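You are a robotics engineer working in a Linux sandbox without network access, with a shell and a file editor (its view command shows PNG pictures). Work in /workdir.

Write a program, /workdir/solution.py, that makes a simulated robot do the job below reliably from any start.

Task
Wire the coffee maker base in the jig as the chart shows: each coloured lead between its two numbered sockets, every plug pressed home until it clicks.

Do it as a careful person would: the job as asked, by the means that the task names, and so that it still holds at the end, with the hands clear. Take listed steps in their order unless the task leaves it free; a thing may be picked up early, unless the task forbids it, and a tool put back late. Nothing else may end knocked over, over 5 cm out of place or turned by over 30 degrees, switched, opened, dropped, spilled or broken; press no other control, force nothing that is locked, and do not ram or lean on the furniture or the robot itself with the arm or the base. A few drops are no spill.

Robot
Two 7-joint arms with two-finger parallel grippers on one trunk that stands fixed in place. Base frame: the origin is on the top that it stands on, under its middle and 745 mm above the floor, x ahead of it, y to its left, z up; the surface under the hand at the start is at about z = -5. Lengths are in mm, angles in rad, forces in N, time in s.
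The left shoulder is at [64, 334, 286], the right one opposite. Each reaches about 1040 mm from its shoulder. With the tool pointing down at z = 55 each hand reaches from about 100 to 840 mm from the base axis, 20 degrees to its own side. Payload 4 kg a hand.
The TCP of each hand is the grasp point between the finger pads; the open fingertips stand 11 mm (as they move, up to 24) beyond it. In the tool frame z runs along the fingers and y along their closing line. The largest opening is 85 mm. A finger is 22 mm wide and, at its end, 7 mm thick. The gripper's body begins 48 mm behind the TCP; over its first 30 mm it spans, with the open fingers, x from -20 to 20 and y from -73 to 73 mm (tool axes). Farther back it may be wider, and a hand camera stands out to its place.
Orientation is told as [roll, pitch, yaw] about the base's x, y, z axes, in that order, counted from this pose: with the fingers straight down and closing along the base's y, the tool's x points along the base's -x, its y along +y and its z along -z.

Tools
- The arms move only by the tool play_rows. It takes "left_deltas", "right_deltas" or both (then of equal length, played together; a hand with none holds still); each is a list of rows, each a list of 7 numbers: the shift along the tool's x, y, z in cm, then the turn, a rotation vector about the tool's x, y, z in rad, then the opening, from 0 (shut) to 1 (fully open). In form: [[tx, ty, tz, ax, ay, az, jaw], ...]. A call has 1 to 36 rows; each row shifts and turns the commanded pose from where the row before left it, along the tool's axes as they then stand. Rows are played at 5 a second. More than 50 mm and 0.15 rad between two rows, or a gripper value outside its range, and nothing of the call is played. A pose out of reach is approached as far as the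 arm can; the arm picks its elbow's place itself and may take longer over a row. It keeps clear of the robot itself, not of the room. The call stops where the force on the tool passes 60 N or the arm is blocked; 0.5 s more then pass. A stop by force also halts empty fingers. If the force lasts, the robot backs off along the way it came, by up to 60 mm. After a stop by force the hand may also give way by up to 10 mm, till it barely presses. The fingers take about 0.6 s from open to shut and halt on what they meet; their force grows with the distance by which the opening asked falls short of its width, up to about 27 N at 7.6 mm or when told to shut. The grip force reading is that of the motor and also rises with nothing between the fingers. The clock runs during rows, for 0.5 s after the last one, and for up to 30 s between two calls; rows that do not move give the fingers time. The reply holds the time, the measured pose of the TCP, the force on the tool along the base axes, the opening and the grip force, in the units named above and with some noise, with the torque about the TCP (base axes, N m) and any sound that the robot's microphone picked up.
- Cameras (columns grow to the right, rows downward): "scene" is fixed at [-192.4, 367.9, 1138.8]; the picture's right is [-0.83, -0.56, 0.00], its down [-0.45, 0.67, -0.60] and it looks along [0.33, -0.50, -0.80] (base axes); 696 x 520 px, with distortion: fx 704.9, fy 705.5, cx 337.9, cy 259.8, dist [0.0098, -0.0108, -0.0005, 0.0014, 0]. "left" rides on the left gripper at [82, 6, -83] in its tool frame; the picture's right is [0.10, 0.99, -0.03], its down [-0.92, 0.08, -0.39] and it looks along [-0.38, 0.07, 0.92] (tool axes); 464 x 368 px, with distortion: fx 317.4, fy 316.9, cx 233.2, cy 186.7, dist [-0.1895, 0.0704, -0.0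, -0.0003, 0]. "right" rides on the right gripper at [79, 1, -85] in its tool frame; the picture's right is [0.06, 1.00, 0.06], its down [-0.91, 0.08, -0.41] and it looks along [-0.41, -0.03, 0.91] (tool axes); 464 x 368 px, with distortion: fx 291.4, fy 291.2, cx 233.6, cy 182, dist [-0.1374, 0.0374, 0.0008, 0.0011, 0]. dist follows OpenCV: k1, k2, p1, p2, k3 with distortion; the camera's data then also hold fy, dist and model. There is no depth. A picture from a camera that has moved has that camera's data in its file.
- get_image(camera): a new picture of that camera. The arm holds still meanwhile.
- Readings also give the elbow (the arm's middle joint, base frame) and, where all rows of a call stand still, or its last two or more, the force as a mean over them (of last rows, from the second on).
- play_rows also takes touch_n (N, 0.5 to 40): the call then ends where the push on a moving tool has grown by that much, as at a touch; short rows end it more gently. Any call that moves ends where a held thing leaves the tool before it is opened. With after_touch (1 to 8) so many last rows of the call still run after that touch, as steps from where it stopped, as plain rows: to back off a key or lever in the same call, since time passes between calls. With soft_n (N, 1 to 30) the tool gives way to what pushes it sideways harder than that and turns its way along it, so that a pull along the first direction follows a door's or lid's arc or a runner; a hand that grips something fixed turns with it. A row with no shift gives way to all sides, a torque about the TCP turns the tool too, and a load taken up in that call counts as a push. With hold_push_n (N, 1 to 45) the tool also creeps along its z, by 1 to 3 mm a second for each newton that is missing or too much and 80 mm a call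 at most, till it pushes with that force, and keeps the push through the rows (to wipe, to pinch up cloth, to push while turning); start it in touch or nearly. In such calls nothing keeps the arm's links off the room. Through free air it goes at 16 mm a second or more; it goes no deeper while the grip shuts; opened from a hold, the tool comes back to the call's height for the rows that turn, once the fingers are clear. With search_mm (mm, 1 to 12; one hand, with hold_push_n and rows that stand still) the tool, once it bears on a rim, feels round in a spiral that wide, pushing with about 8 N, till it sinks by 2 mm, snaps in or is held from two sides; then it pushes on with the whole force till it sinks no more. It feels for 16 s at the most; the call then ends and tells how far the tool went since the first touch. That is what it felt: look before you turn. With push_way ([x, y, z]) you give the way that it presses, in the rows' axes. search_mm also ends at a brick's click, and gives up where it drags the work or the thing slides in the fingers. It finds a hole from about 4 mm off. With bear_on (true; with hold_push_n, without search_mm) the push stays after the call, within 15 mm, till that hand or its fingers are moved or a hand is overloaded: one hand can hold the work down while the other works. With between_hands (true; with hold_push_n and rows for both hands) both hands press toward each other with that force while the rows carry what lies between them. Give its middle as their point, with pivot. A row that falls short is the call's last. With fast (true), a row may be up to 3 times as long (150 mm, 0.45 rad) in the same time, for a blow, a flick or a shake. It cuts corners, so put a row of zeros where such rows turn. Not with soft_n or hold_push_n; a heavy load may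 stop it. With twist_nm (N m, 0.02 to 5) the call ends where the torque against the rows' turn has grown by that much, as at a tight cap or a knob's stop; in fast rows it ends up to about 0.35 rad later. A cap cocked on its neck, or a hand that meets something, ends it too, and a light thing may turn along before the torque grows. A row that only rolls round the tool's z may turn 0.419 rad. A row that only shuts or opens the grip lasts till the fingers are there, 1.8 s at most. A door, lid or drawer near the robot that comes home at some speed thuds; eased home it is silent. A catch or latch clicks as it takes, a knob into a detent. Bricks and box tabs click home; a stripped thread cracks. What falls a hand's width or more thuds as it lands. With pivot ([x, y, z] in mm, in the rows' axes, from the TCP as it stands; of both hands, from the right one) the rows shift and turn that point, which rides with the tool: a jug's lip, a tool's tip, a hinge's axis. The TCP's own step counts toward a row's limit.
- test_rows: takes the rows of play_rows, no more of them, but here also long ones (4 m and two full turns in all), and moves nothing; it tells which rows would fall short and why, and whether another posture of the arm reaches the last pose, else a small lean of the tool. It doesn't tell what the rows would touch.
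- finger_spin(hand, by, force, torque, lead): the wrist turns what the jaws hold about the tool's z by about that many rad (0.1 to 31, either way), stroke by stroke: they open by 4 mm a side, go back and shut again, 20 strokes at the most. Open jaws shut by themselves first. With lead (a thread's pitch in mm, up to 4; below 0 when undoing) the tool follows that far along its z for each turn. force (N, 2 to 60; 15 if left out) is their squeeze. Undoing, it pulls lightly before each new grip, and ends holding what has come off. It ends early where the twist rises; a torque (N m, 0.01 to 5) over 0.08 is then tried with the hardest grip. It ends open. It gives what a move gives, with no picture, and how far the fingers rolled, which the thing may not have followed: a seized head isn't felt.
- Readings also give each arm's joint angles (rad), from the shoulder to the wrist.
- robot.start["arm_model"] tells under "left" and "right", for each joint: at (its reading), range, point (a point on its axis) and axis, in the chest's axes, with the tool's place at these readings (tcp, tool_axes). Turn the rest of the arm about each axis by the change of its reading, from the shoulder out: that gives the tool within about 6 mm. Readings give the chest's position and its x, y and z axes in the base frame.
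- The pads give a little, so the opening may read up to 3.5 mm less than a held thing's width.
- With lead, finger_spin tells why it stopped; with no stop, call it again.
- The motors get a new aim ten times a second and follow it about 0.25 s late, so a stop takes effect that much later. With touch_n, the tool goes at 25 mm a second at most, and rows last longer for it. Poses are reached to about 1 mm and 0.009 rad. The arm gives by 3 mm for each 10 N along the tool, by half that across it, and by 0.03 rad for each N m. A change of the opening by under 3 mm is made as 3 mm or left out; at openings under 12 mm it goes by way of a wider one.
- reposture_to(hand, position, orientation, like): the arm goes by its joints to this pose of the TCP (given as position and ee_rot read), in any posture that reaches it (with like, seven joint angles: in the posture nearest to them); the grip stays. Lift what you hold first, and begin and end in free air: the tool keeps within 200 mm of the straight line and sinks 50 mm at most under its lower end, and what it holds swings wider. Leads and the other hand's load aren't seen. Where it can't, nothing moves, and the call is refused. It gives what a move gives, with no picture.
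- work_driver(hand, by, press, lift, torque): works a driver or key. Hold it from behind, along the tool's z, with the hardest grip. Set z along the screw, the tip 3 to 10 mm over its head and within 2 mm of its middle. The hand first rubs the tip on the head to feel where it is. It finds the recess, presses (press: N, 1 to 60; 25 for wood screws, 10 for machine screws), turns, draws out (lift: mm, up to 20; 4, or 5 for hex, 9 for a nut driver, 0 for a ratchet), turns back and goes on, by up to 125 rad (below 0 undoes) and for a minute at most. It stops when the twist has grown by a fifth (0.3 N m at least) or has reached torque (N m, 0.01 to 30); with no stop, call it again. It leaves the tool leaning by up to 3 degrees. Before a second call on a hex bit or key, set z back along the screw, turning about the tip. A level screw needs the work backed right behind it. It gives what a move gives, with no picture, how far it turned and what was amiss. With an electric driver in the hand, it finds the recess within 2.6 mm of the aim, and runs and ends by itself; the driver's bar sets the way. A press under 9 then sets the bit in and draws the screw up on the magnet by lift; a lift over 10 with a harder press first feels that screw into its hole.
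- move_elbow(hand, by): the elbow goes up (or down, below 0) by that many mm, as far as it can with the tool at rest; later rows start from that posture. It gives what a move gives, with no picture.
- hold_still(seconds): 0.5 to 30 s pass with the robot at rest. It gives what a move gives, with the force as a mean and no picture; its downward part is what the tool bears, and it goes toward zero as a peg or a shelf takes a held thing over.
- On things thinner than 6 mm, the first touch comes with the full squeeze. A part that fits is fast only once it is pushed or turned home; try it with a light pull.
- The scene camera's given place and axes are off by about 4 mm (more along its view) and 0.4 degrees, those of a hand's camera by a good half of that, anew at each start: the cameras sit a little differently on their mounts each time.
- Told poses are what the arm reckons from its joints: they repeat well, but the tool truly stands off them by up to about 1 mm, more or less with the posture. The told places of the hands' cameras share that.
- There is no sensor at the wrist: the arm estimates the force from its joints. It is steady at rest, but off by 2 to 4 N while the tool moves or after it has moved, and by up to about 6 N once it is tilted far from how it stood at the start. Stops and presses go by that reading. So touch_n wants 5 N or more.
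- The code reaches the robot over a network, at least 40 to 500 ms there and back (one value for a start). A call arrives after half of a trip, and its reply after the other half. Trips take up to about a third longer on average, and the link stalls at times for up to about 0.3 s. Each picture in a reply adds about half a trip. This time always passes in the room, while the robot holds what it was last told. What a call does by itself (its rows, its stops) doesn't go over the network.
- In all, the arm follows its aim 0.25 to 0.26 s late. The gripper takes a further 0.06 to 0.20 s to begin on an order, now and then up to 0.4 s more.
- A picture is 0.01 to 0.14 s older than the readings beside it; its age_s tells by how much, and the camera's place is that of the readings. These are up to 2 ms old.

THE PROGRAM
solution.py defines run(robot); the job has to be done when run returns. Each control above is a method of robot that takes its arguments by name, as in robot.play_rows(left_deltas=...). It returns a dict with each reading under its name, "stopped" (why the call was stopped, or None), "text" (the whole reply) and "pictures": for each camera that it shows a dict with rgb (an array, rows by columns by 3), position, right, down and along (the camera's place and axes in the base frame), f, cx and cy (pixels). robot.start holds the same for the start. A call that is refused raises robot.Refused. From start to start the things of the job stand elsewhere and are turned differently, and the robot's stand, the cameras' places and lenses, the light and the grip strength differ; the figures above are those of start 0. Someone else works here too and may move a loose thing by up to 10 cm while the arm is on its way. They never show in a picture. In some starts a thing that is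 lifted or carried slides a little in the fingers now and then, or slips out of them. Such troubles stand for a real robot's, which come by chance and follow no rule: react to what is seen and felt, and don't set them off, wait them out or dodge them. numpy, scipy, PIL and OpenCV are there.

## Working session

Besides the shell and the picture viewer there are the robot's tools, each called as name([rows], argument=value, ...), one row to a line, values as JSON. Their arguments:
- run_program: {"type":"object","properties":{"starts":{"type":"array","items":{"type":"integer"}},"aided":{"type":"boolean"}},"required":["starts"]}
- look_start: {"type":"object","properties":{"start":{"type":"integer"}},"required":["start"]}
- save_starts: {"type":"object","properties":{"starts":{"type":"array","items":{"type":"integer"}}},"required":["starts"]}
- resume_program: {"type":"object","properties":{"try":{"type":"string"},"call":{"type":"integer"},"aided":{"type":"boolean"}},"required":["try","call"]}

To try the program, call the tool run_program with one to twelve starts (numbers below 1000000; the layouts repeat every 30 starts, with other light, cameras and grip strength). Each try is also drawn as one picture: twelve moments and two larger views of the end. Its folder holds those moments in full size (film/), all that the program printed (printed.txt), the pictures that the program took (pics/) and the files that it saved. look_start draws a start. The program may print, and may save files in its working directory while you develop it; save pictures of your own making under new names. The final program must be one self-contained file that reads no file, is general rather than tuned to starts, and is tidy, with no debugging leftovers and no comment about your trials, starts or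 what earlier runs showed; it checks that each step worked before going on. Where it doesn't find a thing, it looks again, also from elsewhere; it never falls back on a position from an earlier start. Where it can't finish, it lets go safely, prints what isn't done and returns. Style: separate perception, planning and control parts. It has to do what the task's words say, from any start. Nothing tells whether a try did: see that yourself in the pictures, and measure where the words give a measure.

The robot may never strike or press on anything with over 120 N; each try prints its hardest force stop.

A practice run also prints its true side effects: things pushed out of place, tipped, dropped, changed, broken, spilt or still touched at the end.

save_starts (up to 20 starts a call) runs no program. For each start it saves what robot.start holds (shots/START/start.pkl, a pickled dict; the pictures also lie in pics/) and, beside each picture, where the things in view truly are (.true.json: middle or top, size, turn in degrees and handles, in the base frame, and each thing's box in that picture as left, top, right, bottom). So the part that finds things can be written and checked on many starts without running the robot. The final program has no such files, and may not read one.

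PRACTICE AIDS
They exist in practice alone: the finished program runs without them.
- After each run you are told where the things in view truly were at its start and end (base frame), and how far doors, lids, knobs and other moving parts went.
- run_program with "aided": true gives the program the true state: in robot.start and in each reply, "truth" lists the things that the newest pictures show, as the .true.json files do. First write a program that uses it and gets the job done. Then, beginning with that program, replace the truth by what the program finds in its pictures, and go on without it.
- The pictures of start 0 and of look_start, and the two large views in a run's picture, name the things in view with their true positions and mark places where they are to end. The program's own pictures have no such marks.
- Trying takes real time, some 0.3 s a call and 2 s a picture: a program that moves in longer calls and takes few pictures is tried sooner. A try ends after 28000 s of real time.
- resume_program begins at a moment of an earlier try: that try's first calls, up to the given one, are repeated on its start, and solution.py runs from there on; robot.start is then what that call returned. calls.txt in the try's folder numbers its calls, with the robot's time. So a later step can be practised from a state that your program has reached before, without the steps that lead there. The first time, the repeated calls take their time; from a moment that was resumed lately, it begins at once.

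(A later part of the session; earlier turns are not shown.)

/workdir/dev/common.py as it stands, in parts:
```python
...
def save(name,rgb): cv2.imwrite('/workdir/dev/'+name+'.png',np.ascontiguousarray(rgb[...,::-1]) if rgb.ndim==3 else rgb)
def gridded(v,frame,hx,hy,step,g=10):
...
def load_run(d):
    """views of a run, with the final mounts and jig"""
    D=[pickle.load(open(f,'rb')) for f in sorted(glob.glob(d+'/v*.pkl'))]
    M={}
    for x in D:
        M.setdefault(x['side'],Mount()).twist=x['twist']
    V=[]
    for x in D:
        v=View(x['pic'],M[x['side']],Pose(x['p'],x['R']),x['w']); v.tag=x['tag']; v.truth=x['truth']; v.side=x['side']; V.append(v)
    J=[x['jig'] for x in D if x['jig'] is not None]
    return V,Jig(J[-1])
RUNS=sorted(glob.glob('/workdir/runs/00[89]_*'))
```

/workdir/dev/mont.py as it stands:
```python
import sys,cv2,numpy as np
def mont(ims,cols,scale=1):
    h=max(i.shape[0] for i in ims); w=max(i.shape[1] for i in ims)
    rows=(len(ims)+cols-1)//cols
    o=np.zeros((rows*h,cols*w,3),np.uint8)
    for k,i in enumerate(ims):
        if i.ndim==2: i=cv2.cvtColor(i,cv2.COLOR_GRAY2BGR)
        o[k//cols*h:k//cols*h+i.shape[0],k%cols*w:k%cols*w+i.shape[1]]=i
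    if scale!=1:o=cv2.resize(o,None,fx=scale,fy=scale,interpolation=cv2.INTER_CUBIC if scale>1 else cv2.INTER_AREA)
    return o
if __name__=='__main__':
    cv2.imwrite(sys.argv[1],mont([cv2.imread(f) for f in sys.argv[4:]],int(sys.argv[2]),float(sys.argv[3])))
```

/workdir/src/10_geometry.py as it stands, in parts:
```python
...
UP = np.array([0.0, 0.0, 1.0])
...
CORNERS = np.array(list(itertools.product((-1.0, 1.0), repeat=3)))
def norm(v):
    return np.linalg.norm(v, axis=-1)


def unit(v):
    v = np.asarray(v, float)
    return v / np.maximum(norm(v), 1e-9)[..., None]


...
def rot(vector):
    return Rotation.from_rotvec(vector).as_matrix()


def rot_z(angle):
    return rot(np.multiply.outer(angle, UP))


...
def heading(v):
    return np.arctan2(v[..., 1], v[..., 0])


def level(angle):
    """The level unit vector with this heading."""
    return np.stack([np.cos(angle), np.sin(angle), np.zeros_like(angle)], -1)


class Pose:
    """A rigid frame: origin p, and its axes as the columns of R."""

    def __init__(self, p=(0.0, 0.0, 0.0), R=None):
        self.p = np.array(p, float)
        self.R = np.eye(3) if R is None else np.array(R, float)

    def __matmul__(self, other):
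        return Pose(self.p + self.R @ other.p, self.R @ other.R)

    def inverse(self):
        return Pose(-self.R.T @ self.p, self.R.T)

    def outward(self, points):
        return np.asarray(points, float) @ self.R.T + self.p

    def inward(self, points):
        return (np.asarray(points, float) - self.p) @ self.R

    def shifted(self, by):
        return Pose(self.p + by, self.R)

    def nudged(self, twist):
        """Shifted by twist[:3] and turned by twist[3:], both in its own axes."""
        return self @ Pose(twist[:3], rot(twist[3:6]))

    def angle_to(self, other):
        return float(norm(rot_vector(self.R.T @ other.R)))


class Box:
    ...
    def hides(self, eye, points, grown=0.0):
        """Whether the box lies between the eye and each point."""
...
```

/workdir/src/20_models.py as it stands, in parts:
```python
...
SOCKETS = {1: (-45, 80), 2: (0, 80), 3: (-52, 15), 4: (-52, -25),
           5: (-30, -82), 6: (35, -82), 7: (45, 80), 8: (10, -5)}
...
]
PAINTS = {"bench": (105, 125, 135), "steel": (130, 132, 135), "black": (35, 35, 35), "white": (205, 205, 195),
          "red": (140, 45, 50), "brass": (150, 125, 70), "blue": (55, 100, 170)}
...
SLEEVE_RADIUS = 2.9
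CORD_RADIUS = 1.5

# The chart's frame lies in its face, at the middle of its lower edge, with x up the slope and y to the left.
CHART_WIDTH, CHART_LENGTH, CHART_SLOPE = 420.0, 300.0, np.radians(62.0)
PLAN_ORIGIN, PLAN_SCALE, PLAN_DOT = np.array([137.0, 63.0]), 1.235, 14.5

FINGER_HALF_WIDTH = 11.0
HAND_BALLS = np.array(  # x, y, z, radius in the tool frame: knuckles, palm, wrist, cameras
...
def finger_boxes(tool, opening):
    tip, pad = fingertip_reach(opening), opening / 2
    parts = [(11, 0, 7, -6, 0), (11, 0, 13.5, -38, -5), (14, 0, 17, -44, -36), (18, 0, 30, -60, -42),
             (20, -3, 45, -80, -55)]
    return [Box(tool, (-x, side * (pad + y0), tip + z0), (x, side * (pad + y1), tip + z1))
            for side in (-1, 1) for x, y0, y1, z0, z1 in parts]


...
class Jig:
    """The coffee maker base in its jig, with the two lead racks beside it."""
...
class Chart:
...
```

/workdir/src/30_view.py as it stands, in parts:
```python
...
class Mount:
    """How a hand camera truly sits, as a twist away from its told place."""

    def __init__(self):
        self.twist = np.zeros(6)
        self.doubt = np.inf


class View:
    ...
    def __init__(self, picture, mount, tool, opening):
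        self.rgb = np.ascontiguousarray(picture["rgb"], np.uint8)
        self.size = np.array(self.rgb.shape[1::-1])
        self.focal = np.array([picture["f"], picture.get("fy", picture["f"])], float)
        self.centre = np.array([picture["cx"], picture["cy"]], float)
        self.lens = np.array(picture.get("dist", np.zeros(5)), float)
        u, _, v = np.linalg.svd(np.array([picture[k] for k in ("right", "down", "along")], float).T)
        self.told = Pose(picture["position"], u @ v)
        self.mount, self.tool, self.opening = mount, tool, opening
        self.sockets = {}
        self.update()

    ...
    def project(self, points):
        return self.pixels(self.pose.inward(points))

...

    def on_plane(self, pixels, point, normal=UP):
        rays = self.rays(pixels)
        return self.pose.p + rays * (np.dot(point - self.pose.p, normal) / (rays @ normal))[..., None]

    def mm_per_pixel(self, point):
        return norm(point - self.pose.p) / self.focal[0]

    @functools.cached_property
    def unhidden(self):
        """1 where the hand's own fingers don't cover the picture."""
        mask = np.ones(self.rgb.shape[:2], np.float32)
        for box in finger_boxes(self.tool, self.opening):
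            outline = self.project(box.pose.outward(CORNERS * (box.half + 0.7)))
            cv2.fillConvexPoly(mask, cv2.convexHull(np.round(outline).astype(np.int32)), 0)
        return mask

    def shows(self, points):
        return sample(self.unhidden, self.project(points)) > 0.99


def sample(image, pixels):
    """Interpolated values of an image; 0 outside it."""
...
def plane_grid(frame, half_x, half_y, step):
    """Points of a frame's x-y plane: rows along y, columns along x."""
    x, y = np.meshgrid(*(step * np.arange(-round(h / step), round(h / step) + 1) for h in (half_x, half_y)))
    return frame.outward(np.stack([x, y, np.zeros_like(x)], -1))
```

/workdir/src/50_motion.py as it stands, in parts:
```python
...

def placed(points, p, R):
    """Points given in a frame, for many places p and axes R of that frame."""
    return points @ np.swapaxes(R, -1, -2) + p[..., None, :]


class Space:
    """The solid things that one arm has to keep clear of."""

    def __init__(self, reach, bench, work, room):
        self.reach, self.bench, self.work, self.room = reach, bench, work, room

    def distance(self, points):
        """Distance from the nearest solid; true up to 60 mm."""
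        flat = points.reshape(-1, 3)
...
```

View /workdir/dev/m1.png

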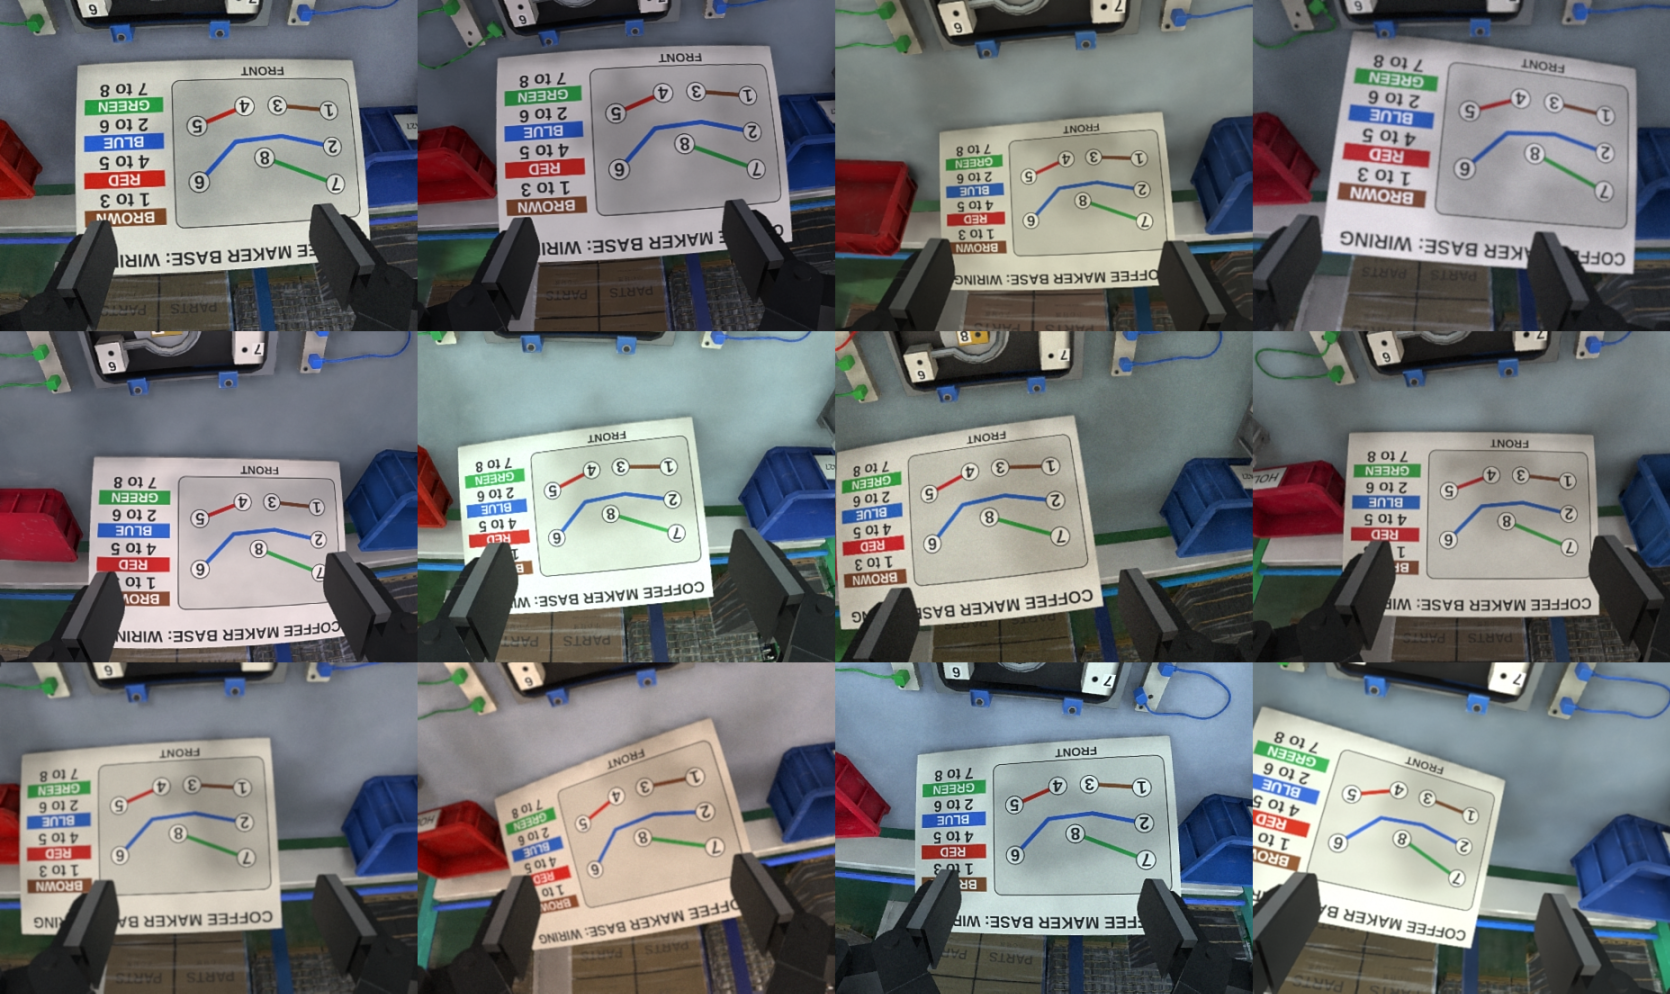

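```bash
cd /workdir && cat > src/34_chart.py <<'E'
def tint(rgb):
    """A colour's hue and depth, whatever the brightness, with a little of the brightness."""
    logs = np.log(np.asarray(rgb, float) + 20)
    return logs - 0.6 * logs.mean(-1, keepdims=True)


def name_colours(colours, names):
    """The names that fit the colours best, each used once, and how badly each one fits."""
    misfit = norm(tint(colours)[:, None] - tint([LEAD_COLOURS[name] for name in names]))
    rows, chosen = linear_sum_assignment(misfit ** 2)
    return [names[i] for i in chosen], misfit[rows, chosen]


def locate_chart(view, bench, dark):
    """The chart's pose and size, from the numbered dots of its plan; or None."""
    step, ahead = 3.0, heading(view.pose.R[:, 2])
    spots = plane_grid(Pose(), 95, 135, step)[..., :2]
    nearest = np.min([norm(spots - np.multiply(place, PLAN_SCALE)) for place in SOCKETS.values()], 0)
    plan = np.exp(-(nearest / 11) ** 2).astype(np.float32)

    def match(yaw, distance):
        face = Pose(view.pose.outward((0, 0, distance)), rot_z(yaw) @ rot((0, -CHART_SLOPE, 0)))
        grid = plane_grid(face, 0.6 * distance, 0.85 * distance, step)
        flat = cv2.GaussianBlur(sample(dark, view.project(grid)), (0, 0), 1.7)
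        flat[::8, ::8] += 0.05
        _, score, _, (col, row) = cv2.minMaxLoc(cv2.matchTemplate(flat, plan, cv2.TM_CCOEFF_NORMED))
        foot = Pose(grid[row + plan.shape[0] // 2, col + plan.shape[1] // 2], face.R).outward([*-PLAN_ORIGIN, 0])
        return score, yaw, distance, tuple(foot)

    best = max(match(ahead + turn, distance) for turn in np.radians(np.arange(-48, 49, 8))
               for distance in np.geomspace(300, 850, 20))
    score, yaw, _, foot = max(match(best[1] + turn, best[2] * factor) for turn in np.radians(np.arange(-6, 6.1, 1.5))
                              for factor in np.arange(0.94, 1.061, 0.012))
    scale = (bench - view.pose.p[2]) / (foot[2] - view.pose.p[2])
    if score < 0.65 or not 0.75 < scale < 1.3:
        return None
    return Pose(view.pose.p + scale * (foot - view.pose.p), rot_z(yaw) @ rot((0, -CHART_SLOPE, 0))), scale


def read_chart(view, bench):
    """The chart with its wiring, from the colour of the line that leaves each dot of its plan; or None."""
    paper = cv2.medianBlur(view.rgb, 25).astype(np.float32) + 1
    ink = view.rgb / paper
    dark = np.clip(0.9 - ink.max(-1) - np.ptp(ink, axis=-1), 0, 1) * (paper.min(-1) > 70) * view.unhidden
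    found = locate_chart(view, bench, cv2.GaussianBlur(dark, (0, 0), 0.8))
    if found is None:
        return None
    pose, scale = found

    def strongest(spots, share):
        """The colour of the most coloured of these spots of the chart, as on white paper."""
        points = pose.outward(spots * scale)
        seen = view.shows(points)
        if seen.mean() < 0.5:
            return None
        colours = sample(view.rgb, view.project(points[seen])).astype(float)
        colours = colours[np.argsort(np.ptp(colours, axis=-1) / (colours.max(-1) + 40))]
        return colours[-round(share * len(spots)):].mean(0) / white * 190

    dots = np.array([[*(PLAN_ORIGIN + np.multiply(place, PLAN_SCALE)), 0] for place in SOCKETS.values()])
    white = np.median(sample(paper, view.project(pose.outward(dots * scale))), 0)
    ring = np.concatenate([(PLAN_DOT + gap) * level(np.linspace(0, 2 * np.pi, 100)) for gap in (4, 7)])
    lines = [strongest(dot + ring, 0.02) for dot in dots]
    banners = [strongest(plane_grid(Pose((*place, 0)), 7, 45, 2.0).reshape(-1, 3), 0.2) for place in CHART_BANNERS]
    if any(colour is None for colour in lines + banners):
        return None
    ends, misfit = name_colours(lines, 2 * list(LEAD_COLOURS))
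    order, _ = name_colours(banners, list(LEAD_COLOURS))
    if misfit.max() > 0.6:
        return None
    return Chart(pose, scale, {colour: [n for n, end in zip(SOCKETS, ends) if end == colour] for colour in order})


E
python3 - <<'E'
s=open('/workdir/src/20_models.py').read()
s=s.replace("""1.235, 14.5
""","""1.235, 14.5
CHART_BANNERS = [(x, -137.0) for x in (232.0, 177.0, 122.0, 67.0)]
""")
s=s.replace("""CORD_RADIUS = 1.5
""","""CORD_RADIUS = 1.5
LEAD_COLOURS = {"brown": (110, 58, 35), "red": (185, 32, 32), "blue": (35, 80, 185), "green": (40, 145, 55)}
""")
open('/workdir/src/20_models.py','w').write(s)
E
cat > dev/t5.py <<'E'
exec(open('/workdir/dev/common.py').read())
_nc=name_colours
def name_colours(c,n):
    r=_nc(c,n); print(r[1].max().round(2),end=' '); return r
ims=[]
for d in RUNS:
    V,jig=load_run(d)
    v=[v for v in V if v.tag=='chart'][0]
    t=time.time(); c=read_chart(v,jig.bench)
    T=[t for t in v.truth if 'chart' in t['name']][0]
    F=Pose((*T['centre'][:2],T['foot_top_z'][0]),rot_z(np.radians(T['yaw']+90)))@Pose((-T['size'][1]/2,0,0),rot((0,-CHART_SLOPE,0)))
    if c is None: print(d,'none'); continue
    print(d[-8:],c.wiring,c.pose.p-F.p,round(np.degrees(c.pose.angle_to(F)),1),round(c.scale,3),round(T['size'][0]/420,3),round(time.time()-t,1))
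    ims.append(gridded(v,c.pose@Pose((150*c.scale,0,0)),160,220,1.0,20))
save('m1',mont(ims[:4],4,1))
E
python3 dev/t5.py
```

```text
0.4 0.41 8_start2 {'brown': [1, 3], 'red': [4, 5], 'blue': [2, 6], 'green': [7, 8]} [2.21 1.64 0.69] 1.6 0.967 0.969 2.7
/workdir/runs/008_start22 none
0.14 0.21 _start30 {'brown': [1, 3], 'red': [4, 5], 'blue': [2, 6], 'green': [7, 8]} [ 9.04  0.03 -0.31] 1.0 1.034 1.045 2.7
0.17 0.22 _start35 {'brown': [1, 3], 'red': [4, 5], 'blue': [2, 6], 'green': [7, 8]} [3.11 1.41 0.17] 0.4 1.047 1.05 2.3
0.41 0.32 _start36 {'brown': [1, 3], 'red': [4, 5], 'blue': [2, 6], 'green': [7, 8]} [5.8  1.69 0.82] 1.0 0.932 0.94 3.3
0.45 0.37 _start37 {'brown': [1, 3], 'red': [4, 5], 'blue': [2, 6], 'green': [7, 8]} [7.81 1.96 1.16] 0.1 0.944 0.96 2.8
0.29 0.32 _start38 {'brown': [1, 3], 'red': [4, 5], 'blue': [2, 6], 'green': [7, 8]} [7.37 3.1  0.84] 1.8 1.073 1.079 2.7
/workdir/runs/009_start39 none
0.28 0.32 _start40 {'brown': [1, 3], 'red': [4, 5], 'blue': [2, 6], 'green': [7, 8]} [ 7.1  -0.67  0.01] 0.2 0.92 0.931 2.9
/workdir/runs/009_start41 none
0.53 0.62 _start42 {'brown': [1, 3], 'red': [4, 5], 'blue': [2, 6], 'green': [7, 8]} [7.52 1.99 0.34] 1.0 0.978 0.986 3.0
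0.5 0.45 _start47 {'brown': [1, 3], 'red': [4, 5], 'blue': [2, 6], 'green': [7, 8]} [8.74 0.69 1.53] 0.7 1.07 1.079 3.1
/workdir/runs/009_start48 none
0.41 0.46 _start49 {'brown': [1, 3], 'red': [4, 5], 'blue': [2, 6], 'green': [7, 8]} [1.18 1.74 0.65] 1.3 0.93 0.926 3.2
```

View /workdir/dev/m1.png

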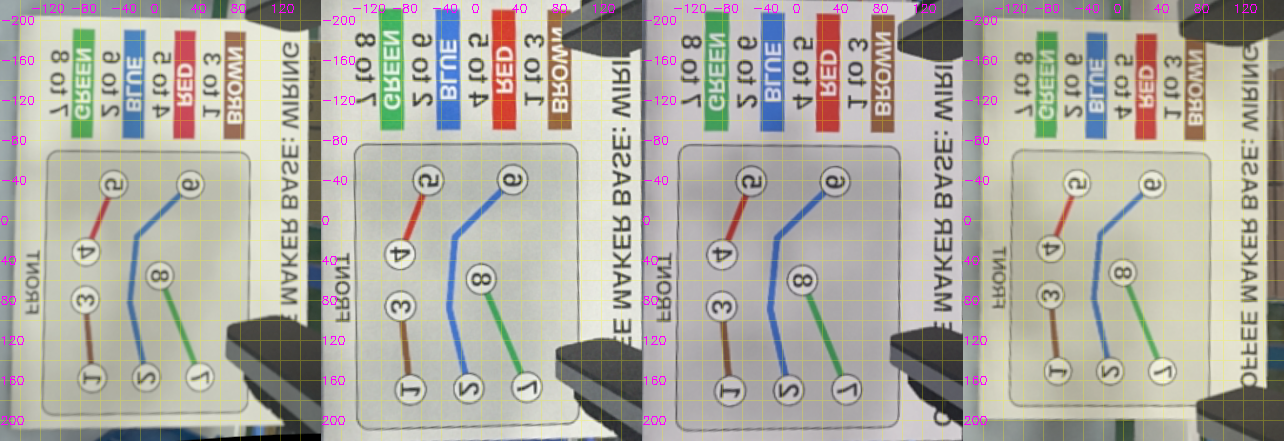

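```bash
cd /workdir && python3 - <<'E'
s=open('/workdir/src/20_models.py').read()
s=s.replace("[(x, -137.0) for x in (232.0, 177.0, 122.0, 67.0)]","[(x, -145.0) for x in (227.0, 172.5, 118.0, 63.5)]")
open('/workdir/src/20_models.py','w').write(s)
s=open('/workdir/src/34_chart.py').read()
s=s.replace('''each used once, and how badly each one fits."""
    misfit = norm(tint(colours)[:, None] - tint([LEAD_COLOURS[name] for name in names]))
    rows, chosen = linear_sum_assignment(misfit ** 2)''','''each used once, and how badly each one fits."""
    misfit = norm(tint(colours)[:, None] - tint([LEAD_COLOURS[name] for name in names]))
    rows, chosen = linear_sum_assignment(np.nan_to_num(misfit) ** 2)''')
s=s.replace('''as on white paper."""''','''as on white paper; NaN if hidden."""''')
s=s.replace('''        if seen.mean() < 0.5:
            return None''','''        if seen.mean() < 0.5:
            return np.full(3, np.nan)''')
s=s.replace('''    if any(colour is None for colour in lines + banners):
        return None
''','')
s=s.replace('''    order, _ = name_colours(banners, list(LEAD_COLOURS))
    if misfit.max() > 0.6:''','''    order, banner_misfit = name_colours(banners, list(LEAD_COLOURS))
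    if not np.all(misfit < 0.75) or np.sum(banner_misfit < 0.75) < len(banners) - 1:''')
open('/workdir/src/34_chart.py','w').write(s)
E
sed -i 's/    scale = (bench - view.pose.p\[2\])/    DBG(score)\n&/' src/34_chart.py; echo 'def DBG(*a): print(*[np.round(x,2) if not isinstance(x,str) else x for x in a],end=" | ")' >> dev/common.py; python3 dev/t5.py | cut -c1-60,100-; sed -i '/DBG/d' src/34_chart.py
cat > dev/t6.py <<'E'
exec(open('/workdir/dev/common.py').read())
ims=[]
for d in RUNS:
    V,jig=load_run(d)
    if d.endswith('22'): save('m2',[v for v in V if v.tag=='chart'][0].rgb)
    for v in V:
        if isinstance(v.tag,dict) and v.tag['tilt']>0:
            c=v.project(np.array(v.tag['centre']))
            im=cv2.getRectSubPix(v.rgb,(100,100),tuple(map(float,c)))
            im=cv2.resize(im,None,fx=2,fy=2,interpolation=cv2.INTER_CUBIC); cv2.putText(im,d[-2:]+' t%d'%v.tag['tilt'],(2,14),0,.5,(255,255,0),1)
            ims.append(im)
save('m1',mont(ims,9,1))
E
python3 dev/t6.py
```

```text
0.9 | 0.4 0.39 8_start2 {'brown': [1, 3], 'red': [4, 5], 'bl4 0.69] 1.6 0.967 0.969 3.4
0.9 | 0.1 nan _start22 {'brown': [1, 3], 'red': [4, 5], 'blu 0.16] 0.0 0.928 0.936 3.4
0.92 | 0.14 0.22 _start30 {'brown': [1, 3], 'red': [4, 5], ' 0.03 -0.31] 1.0 1.034 1.045 3.0
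0.91 | 0.17 0.2 _start35 {'brown': [1, 3], 'red': [4, 5], 'b41 0.17] 0.4 1.047 1.05 2.8
0.91 | 0.41 0.28 _start36 {'brown': [1, 3], 'red': [4, 5], '.69 0.82] 1.0 0.932 0.94 3.7
0.88 | 0.45 0.4 _start37 {'brown': [1, 3], 'red': [4, 5], 'b96 1.16] 0.1 0.944 0.96 3.0
0.9 | 0.29 0.36 _start38 {'brown': [1, 3], 'red': [4, 5], 'b1  0.84] 1.8 1.073 1.079 3.0
0.91 | 0.37 nan /workdir/runs/009_start39 none
0.91 | 0.28 0.23 _start40 {'brown': [1, 3], 'red': [4, 5], '-0.67  0.01] 0.2 0.92 0.931 3.2
0.91 | 0.43 nan _start41 {'brown': [1, 3], 'red': [4, 5], 'b51 0.6 ] 1.6 1.06 1.067 3.2
0.89 | 0.53 0.38 _start42 {'brown': [1, 3], 'red': [4, 5], '.99 0.34] 1.0 0.978 0.986 3.0
0.89 | 0.5 0.56 _start47 {'brown': [1, 3], 'red': [4, 5], 'b69 1.53] 0.7 1.07 1.079 3.0
0.9 | 0.23 nan _start48 {'brown': [1, 3], 'red': [4, 5], 'bl  1.26] 0.1 1.048 1.074 2.9
0.9 | 0.41 0.52 _start49 {'brown': [1, 3], 'red': [4, 5], 'b74 0.65] 1.3 0.93 0.926 3.2
```

View /workdir/dev/m1.png

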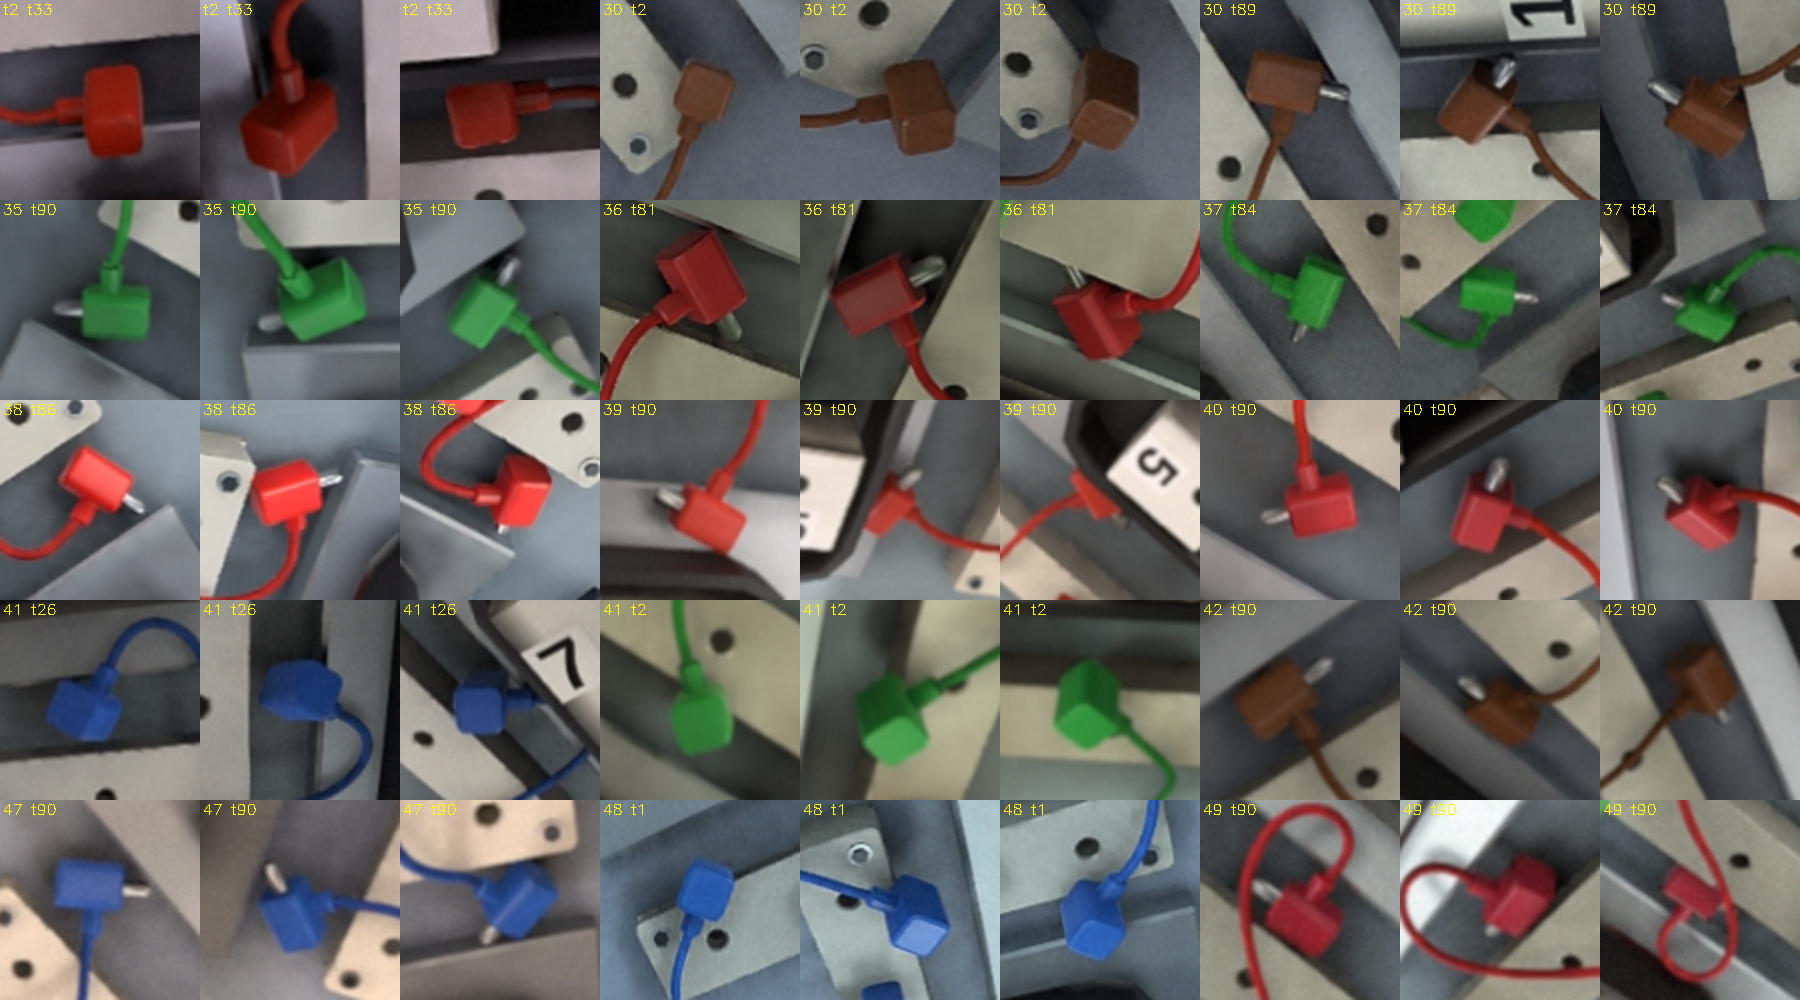

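```bash
cd /workdir && cat > dev/t7.py <<'E'
exec(open('/workdir/dev/common.py').read())
def hsv(c):
    h=cv2.cvtColor((c/255).astype(np.float32).reshape(-1,1,3),cv2.COLOR_RGB2HSV).reshape(-1,3); h[:,0]=(h[:,0]+60)%360-60; return h
for d in RUNS:
    V,jig=load_run(d)
    for side in('left','right'):
        W=[];C={}
        for v in V:
            if v.side!=side or v.tag=='chart': continue
            for paint,b in jig.parts:
                if paint in('white',):
                    P=b.pose.outward(plane_grid(Pose((0,0,1)),.7,.7,.2).reshape(-1,3)*b.half); P=P[v.shows(P)&~jig.hides(v.pose.p,P+UP)]
                    if len(P): W.append(sample(v.rgb,v.project(P)))
        W=np.concatenate(W).astype(float)+1; W=W[(W.max(1)<250)&(W.min(1)>70)]; w=np.median(W/W.mean(1,keepdims=True),0)/np.array([1.03,1.015,.955])
        for v in V:
            if v.side!=side or v.tag=='chart': continue
            for t in v.truth:
                if 'plug' in t['name'] and t['tilt']==0:
                    P=np.array(t['centre'])-4*level(np.radians(t['yaw']+90))+UP*8+CORNERS*3; P=P[v.shows(P)&~jig.hides(v.pose.p,P,2)]
                    if len(P): C.setdefault(t['name'][:3],[]).append(sample(v.rgb,v.project(P))/w)
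            for n,p in(('bench',(0,250,0)),('bench',(-130,0,0)),('RB',(-69,-45,46)),('RB',(-50,-5,46)),('brass',(3,2,46)),('clamp',(95,52,48))):
                P=jig.pose.outward(np.array(p)*jig.scale)[None]
                if v.shows(P)[0]: C.setdefault(n,[]).append(sample(v.rgb,v.project(P))/w)
        print(d[-2:],side[0],w,*[k+'%4.0f %.2f %.2f|'%tuple(np.median(hsv(np.concatenate(C[k])),0)) for k in('bro','red','blu','gre','bench','RB','brass','clamp') if k in C])
E
python3 dev/t7.py
```

```text
t2 l [1.   1.02 0.98] bro  18 0.50 0.40| red  -1 0.55 0.50| blu 220 0.65 0.58| gre 128 0.58 0.40| bench 206 0.13 0.57| RB  -4 0.55 0.55| brass  40 0.62 0.59| clamp 212 0.29 0.58|
t2 r [1.02 0.95 1.03] bro  23 0.52 0.46| red   7 0.78 0.51| blu 224 0.68 0.69| gre 134 0.60 0.44| bench 214 0.14 0.61| RB   2 0.61 0.57| brass  44 0.65 0.70| clamp 218 0.29 0.59|
22 l [1.   1.02 0.97] bro  16 0.47 0.50| red  -3 0.67 0.76| blu 219 0.70 0.78| gre 128 0.60 0.65| bench 203 0.15 0.52| RB  -5 0.68 0.54| brass  40 0.66 0.70| clamp 213 0.51 0.76|
22 r [1.   0.96 1.03] bro  20 0.36 0.57| red   3 0.60 0.74| blu 221 0.59 0.82| gre 132 0.52 0.66| bench 210 0.13 0.41| RB   1 0.57 0.62| brass  43 0.60 0.73| clamp 215 0.33 0.75|
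30 l [0.99 1.01 1.01] red   2 0.66 0.52| blu 222 0.70 0.58| gre 133 0.58 0.41| bench 225 0.15 0.48| RB  -1 0.62 0.54| brass  43 0.70 0.63| clamp 218 0.47 0.57|
30 r [1.07 0.96 0.97] red   2 0.71 0.56| blu 221 0.64 0.81| gre 131 0.61 0.46| bench 223 0.11 0.58| RB   1 0.51 0.67| brass  43 0.65 0.71| clamp 216 0.35 0.65|
35 l [0.99 0.96 1.05] bro  17 0.42 0.32| red  -2 0.65 0.49| blu 219 0.69 0.50| gre 127 0.57 0.38| bench 203 0.15 0.41| RB  -0 0.57 0.45| brass  44 0.65 0.50| clamp 218 0.43 0.47|
35 r [0.98 0.99 1.03] bro  17 0.39 0.45| red  -0 0.64 0.54| blu 220 0.51 0.78| gre 128 0.54 0.48| bench 199 0.13 0.54| RB   1 0.56 0.56| brass  45 0.60 0.67| clamp 216 0.33 0.62|
36 l [1.03 1.01 0.96] bro  20 0.42 0.38| red   2 0.64 0.54| blu 220 0.61 0.55| gre 127 0.57 0.44| bench 196 0.11 0.54| RB  -3 0.55 0.50| brass  42 0.59 0.61| clamp 212 0.29 0.51|
36 r [1.02 1.03 0.94] bro  20 0.37 0.41| red  -1 0.62 0.56| blu 219 0.57 0.65| gre 126 0.55 0.45| bench 193 0.11 0.55| RB  -5 0.50 0.51| brass  41 0.57 0.65| clamp 211 0.32 0.54|
37 l [0.98 0.98 1.05] bro  16 0.39 0.40| red  -4 0.63 0.52| blu 218 0.64 0.62| gre 127 0.58 0.43| bench 197 0.12 0.49| RB  -2 0.59 0.50| brass  42 0.61 0.50| clamp 214 0.36 0.49|
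37 r [1.03 1.   0.97] bro  14 0.41 0.52| red  -3 0.72 0.54| blu 218 0.71 0.70| gre 125 0.59 0.48| bench 199 0.13 0.55| RB  -1 0.59 0.56| brass  43 0.69 0.59| clamp 213 0.39 0.51|
38 l [1.01 0.97 1.03] bro  19 0.48 0.52| red   1 0.74 0.83| blu 220 0.67 0.82| gre 131 0.65 0.65| bench 202 0.11 0.51| RB   1 0.59 0.55| brass  44 0.61 0.66| clamp 215 0.38 0.59|
38 r [0.98 0.99 1.02] bro  18 0.48 0.55| red   2 0.72 0.88| blu 219 0.66 0.87| gre 132 0.65 0.66| bench 200 0.11 0.64| RB   2 0.57 0.65| brass  45 0.57 0.77| clamp 216 0.41 0.76|
39 l [0.95 1.03 1.02] bro  24 0.49 0.48| red   8 0.62 0.68| blu 223 0.58 0.73| gre 135 0.50 0.59| bench 194 0.11 0.69| RB   3 0.53 0.64| brass  44 0.58 0.72| clamp 214 0.30 0.67|
39 r [1.03 0.98 0.99] bro  22 0.37 0.54| red   5 0.70 0.72| blu 222 0.46 0.82| gre 130 0.53 0.64| bench 186 0.10 0.75| RB  -1 0.55 0.68| brass  42 0.57 0.78| clamp 213 0.39 0.70|
40 l [1.02 1.01 0.96] bro  15 0.37 0.44| red  -5 0.54 0.54| blu 219 0.64 0.61| gre 126 0.57 0.48| bench 195 0.15 0.53| RB   1 0.61 0.53| brass  42 0.69 0.50| clamp 216 0.41 0.51|
40 r [1.03 0.98 0.98] bro  18 0.33 0.60| red  -1 0.62 0.58| blu 219 0.57 0.74| gre 126 0.52 0.53| bench 192 0.13 0.63| RB   6 0.62 0.58| brass  45 0.66 0.70| clamp 201 0.15 0.60|
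41 l [1.02 0.99 0.99] bro  20 0.50 0.37| red   2 0.64 0.48| blu 221 0.67 0.56| gre 130 0.62 0.40| bench 196 0.15 0.45| RB  -1 0.57 0.45| brass  42 0.67 0.45| clamp 214 0.37 0.46|
41 r [1.04 1.03 0.92] red   4 0.71 0.56| gre 129 0.61 0.46| bench 197 0.15 0.64| RB  -0 0.56 0.57| brass  43 0.64 0.61| clamp 212 0.30 0.61|
42 l [1.02 1.   0.97] bro  21 0.47 0.35| red   4 0.63 0.52| blu 223 0.66 0.54| gre 133 0.57 0.45| bench 221 0.17 0.53| RB   7 0.66 0.51| brass  46 0.67 0.56| clamp 221 0.42 0.58|
42 r [1.01 0.99 1.  ] bro  16 0.41 0.40| red  -3 0.67 0.55| blu 218 0.66 0.64| gre 126 0.56 0.47| bench 211 0.12 0.61| RB   1 0.57 0.60| brass  44 0.63 0.61| clamp 216 0.23 0.67|
47 l [1.09 0.99 0.92] bro  19 0.46 0.44| red   2 0.66 0.57| blu 222 0.59 0.65| gre 128 0.57 0.47| bench 218 0.14 0.63| RB   9 0.65 0.61| brass  48 0.65 0.64| clamp 222 0.28 0.66|
47 r [1.06 0.99 0.94] bro  18 0.51 0.49| red   2 0.68 0.65| blu 221 0.54 0.79| gre 126 0.53 0.57| bench 220 0.14 0.75| RB   9 0.66 0.61| brass  46 0.67 0.63| clamp 221 0.43 0.64|
48 l [0.92 1.02 1.07] bro  17 0.41 0.39| red  -3 0.62 0.58| blu 218 0.66 0.60| gre 128 0.57 0.54| bench 217 0.14 0.63| RB   4 0.56 0.49| brass  44 0.61 0.66| clamp 217 0.46 0.61|
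48 r [0.96 1.04 1.  ] bro  12 0.41 0.35| red  -6 0.67 0.61| blu 216 0.64 0.64| gre 123 0.57 0.53| bench 213 0.13 0.63| RB   0 0.52 0.54| brass  43 0.59 0.73| clamp 215 0.25 0.63|
49 l [0.99 1.03 0.98] bro  14 0.44 0.55| red  -4 0.62 0.65| blu 220 0.62 0.79| gre 128 0.61 0.69| bench 213 0.17 0.72| RB  -2 0.57 0.80| brass  43 0.67 0.75| clamp 217 0.49 0.78|
49 r [0.99 1.   0.99] bro  12 0.33 0.56| red  -6 0.70 0.63| blu 216 0.60 0.73| gre 122 0.57 0.63| bench 206 0.15 0.70| RB  -5 0.54 0.77| brass  40 0.65 0.90| clamp 212 0.32 0.66|
```

```bash
cd /workdir && cat > src/31_colours.py <<'E'
def hue_of(rgb):
    """Hue in degrees, from -60 to 300."""
    return (cv2.cvtColor(np.float32(rgb), cv2.COLOR_RGB2HSV)[..., 0] + 60) % 360 - 60


def disc(radius):
    return cv2.getStructuringElement(cv2.MORPH_ELLIPSE, (2 * radius + 1,) * 2)


def balance_colours(views, jig):
    """Sets one camera's colour cast from the jig's white parts, and its hue shift from the green lead."""
    mount, whites, greens = views[0].mount, [], []
    tops = np.concatenate([box.pose.outward(plane_grid(Pose(UP), 0.7, 0.7, 0.2).reshape(-1, 3) * box.half)
                           for paint, box in jig.parts if paint == "white"])
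    for view in views:
        colours = sample(view.rgb, view.project(tops))[view.shows(tops) & ~jig.hides(view.pose.p, tops + UP)]
        whites.extend(colours[(colours.max(1) < 250) & (colours.min(1) > 70)] / np.array(PAINTS["white"]))
    if len(whites) > 30:
        cast = np.median(unit(whites), 0)
        mount.cast = cast / cast.mean()
    for view in views:
        colours = sample(view.rgb, view.project(plane_grid(jig.pose.shifted(20 * UP), 110, 260, 2.0))) / mount.cast
        greens.extend(hue_of(colours)[colours[..., 1] - colours[..., ::2].max(-1) > 40])
    if len(greens) > 30:
        mount.hue_shift = float(np.clip(np.median(greens) - 128, -8, 8))


def lead_cover(view, colour):
    """How much of each pixel has a lead's colour, from 0 to 1."""
    if colour not in view.covers:
        weights, least, (low, high), saturation = LEAD_KEYS[colour]
        image = cv2.GaussianBlur(np.float32(view.rgb / view.mount.cast), (0, 0), 0.6)
        depth = image @ np.float32(weights)
        hue = hue_of(image) - view.mount.hue_shift
        sure = (depth > least) & (hue > low) & (hue < high) & (np.ptp(image, axis=-1) > saturation * image.max(-1))
        sure = np.uint8(sure & (cv2.blur(np.float32(sure), (3, 3)) > 0.3))
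        if colour == "brown":
            sure[cv2.dilate(lead_cover(view, "red"), disc(2)) > 0.5] = 0
        full = cv2.dilate(depth * sure, disc(2))
        none = np.minimum(cv2.erode(depth, disc(3)), 0.5 * least)
        cover = np.clip((depth - none) / np.maximum(full - none, 1), 0, 1) * (full > 0)
        view.covers[colour] = np.float32(np.maximum(cover, cv2.erode(sure, disc(2))))
    return view.covers[colour]


def look_alikes(view, jig, colour):
    """1 where the jig's own parts have a lead's colour."""
    return view.silhouette([box for paint, box in jig.parts if paint in LOOK_ALIKES[colour]], 1.5)


E
python3 - <<'E'
s=open('/workdir/src/20_models.py').read()
s=s.replace('''"green": (40, 145, 55)}
''','''"green": (40, 145, 55)}
LEAD_KEYS = {  # the mix of channels that brings the colour out, its least value, the hues, the least saturation
    "brown": ((1, -1, 0), 15, (8.5, 33), 0.24), "red": ((1, -1, 0), 28, (-25, 8.5), 0.36),
    "blue": ((-0.3, -0.7, 1), 30, (205, 240), 0.36), "green": ((-0.5, 1, -0.5), 20, (105, 150), 0.28)}
LOOK_ALIKES = {"brown": ("red", "brass"), "red": ("red",), "blue": ("blue",), "green": ()}
''').replace('"white": (205, 205, 195)','"white": (206, 203, 191)')
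open('/workdir/src/20_models.py','w').write(s)
s=open('/workdir/src/30_view.py').read()
s=s.replace('''    """How a hand camera truly sits, as a twist away from its told place."""
''','''    """How a hand camera truly sits, as a twist away from its told place, and how it shows colours."""
''').replace('''        self.doubt = np.inf
''','''        self.doubt = np.inf
        self.cast, self.hue_shift = np.ones(3), 0.0
''').replace("self.sockets = {}","self.sockets, self.covers = {}, {}")
s=s.replace('''    @functools.cached_property
    def unhidden(self):
        """1 where the hand's own fingers don't cover the picture."""
        mask = np.ones(self.rgb.shape[:2], np.float32)
        for box in finger_boxes(self.tool, self.opening):
            outline = self.project(box.pose.outward(CORNERS * (box.half + 0.7)))
            cv2.fillConvexPoly(mask, cv2.convexHull(np.round(outline).astype(np.int32)), 0)
        return mask
''','''    def silhouette(self, boxes, grown):
        mask = np.zeros(self.rgb.shape[:2], np.float32)
        for box in boxes:
            outline = self.project(box.pose.outward(CORNERS * (box.half + grown)))
            cv2.fillConvexPoly(mask, cv2.convexHull(np.round(outline).astype(np.int32)), 1)
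        return mask

    @functools.cached_property
    def unhidden(self):
        """1 where the hand's own fingers don't cover the picture."""
        return 1 - self.silhouette(finger_boxes(self.tool, self.opening), 0.7)
''')
open('/workdir/src/30_view.py','w').write(s)
s=open('/workdir/src/50_motion.py').read()
a=s.index("def placed("); b=s.index("class Space")
pl=s[a:b]; s=s[:a]+s[b:]
open('/workdir/src/50_motion.py','w').write(s)
s=open('/workdir/src/10_geometry.py').read()
s=s.replace("class Pose:",pl+"class Pose:")
open('/workdir/src/10_geometry.py','w').write(s)
s=open('/workdir/dev/common.py').read()
s=s.replace("    return V,Jig(J[-1])","    for m in M.values(): balance_colours([v for v in V if v.mount is m][:6],Jig(J[-1]))\n    return V,Jig(J[-1])")
open('/workdir/dev/common.py','w').write(s)
E
cat > dev/t6.py <<'E'
exec(open('/workdir/dev/common.py').read())
ims=[]
for d in RUNS:
    V,jig=load_run(d)
    k=0
    for v in V:
        if isinstance(v.tag,dict):
            k+=1
            if k%3==0: continue
            c=v.project(np.array(v.tag['centre'])).round()+.5
            im=cv2.getRectSubPix(v.rgb,(80,80),tuple(map(float,c)))
            a=cv2.getRectSubPix(lead_cover(v,v.tag['name'].split()[0]),(80,80),tuple(map(float,c)))
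            im=cv2.resize(im,(180,180),interpolation=cv2.INTER_CUBIC); a=cv2.resize(a,(180,180))
            cs,_=cv2.findContours(np.uint8(a>.5),cv2.RETR_LIST,cv2.CHAIN_APPROX_NONE); cv2.drawContours(im,cs,-1,(255,255,0),1)
            cv2.putText(im,d[-2:]+' t%d'%v.tag['tilt'],(2,14),0,.5,(255,255,0),1)
            ims.append(im)
save('m1',mont(ims[:60],10,1))
E
python3 dev/t6.py
```

```text
(no output)
```

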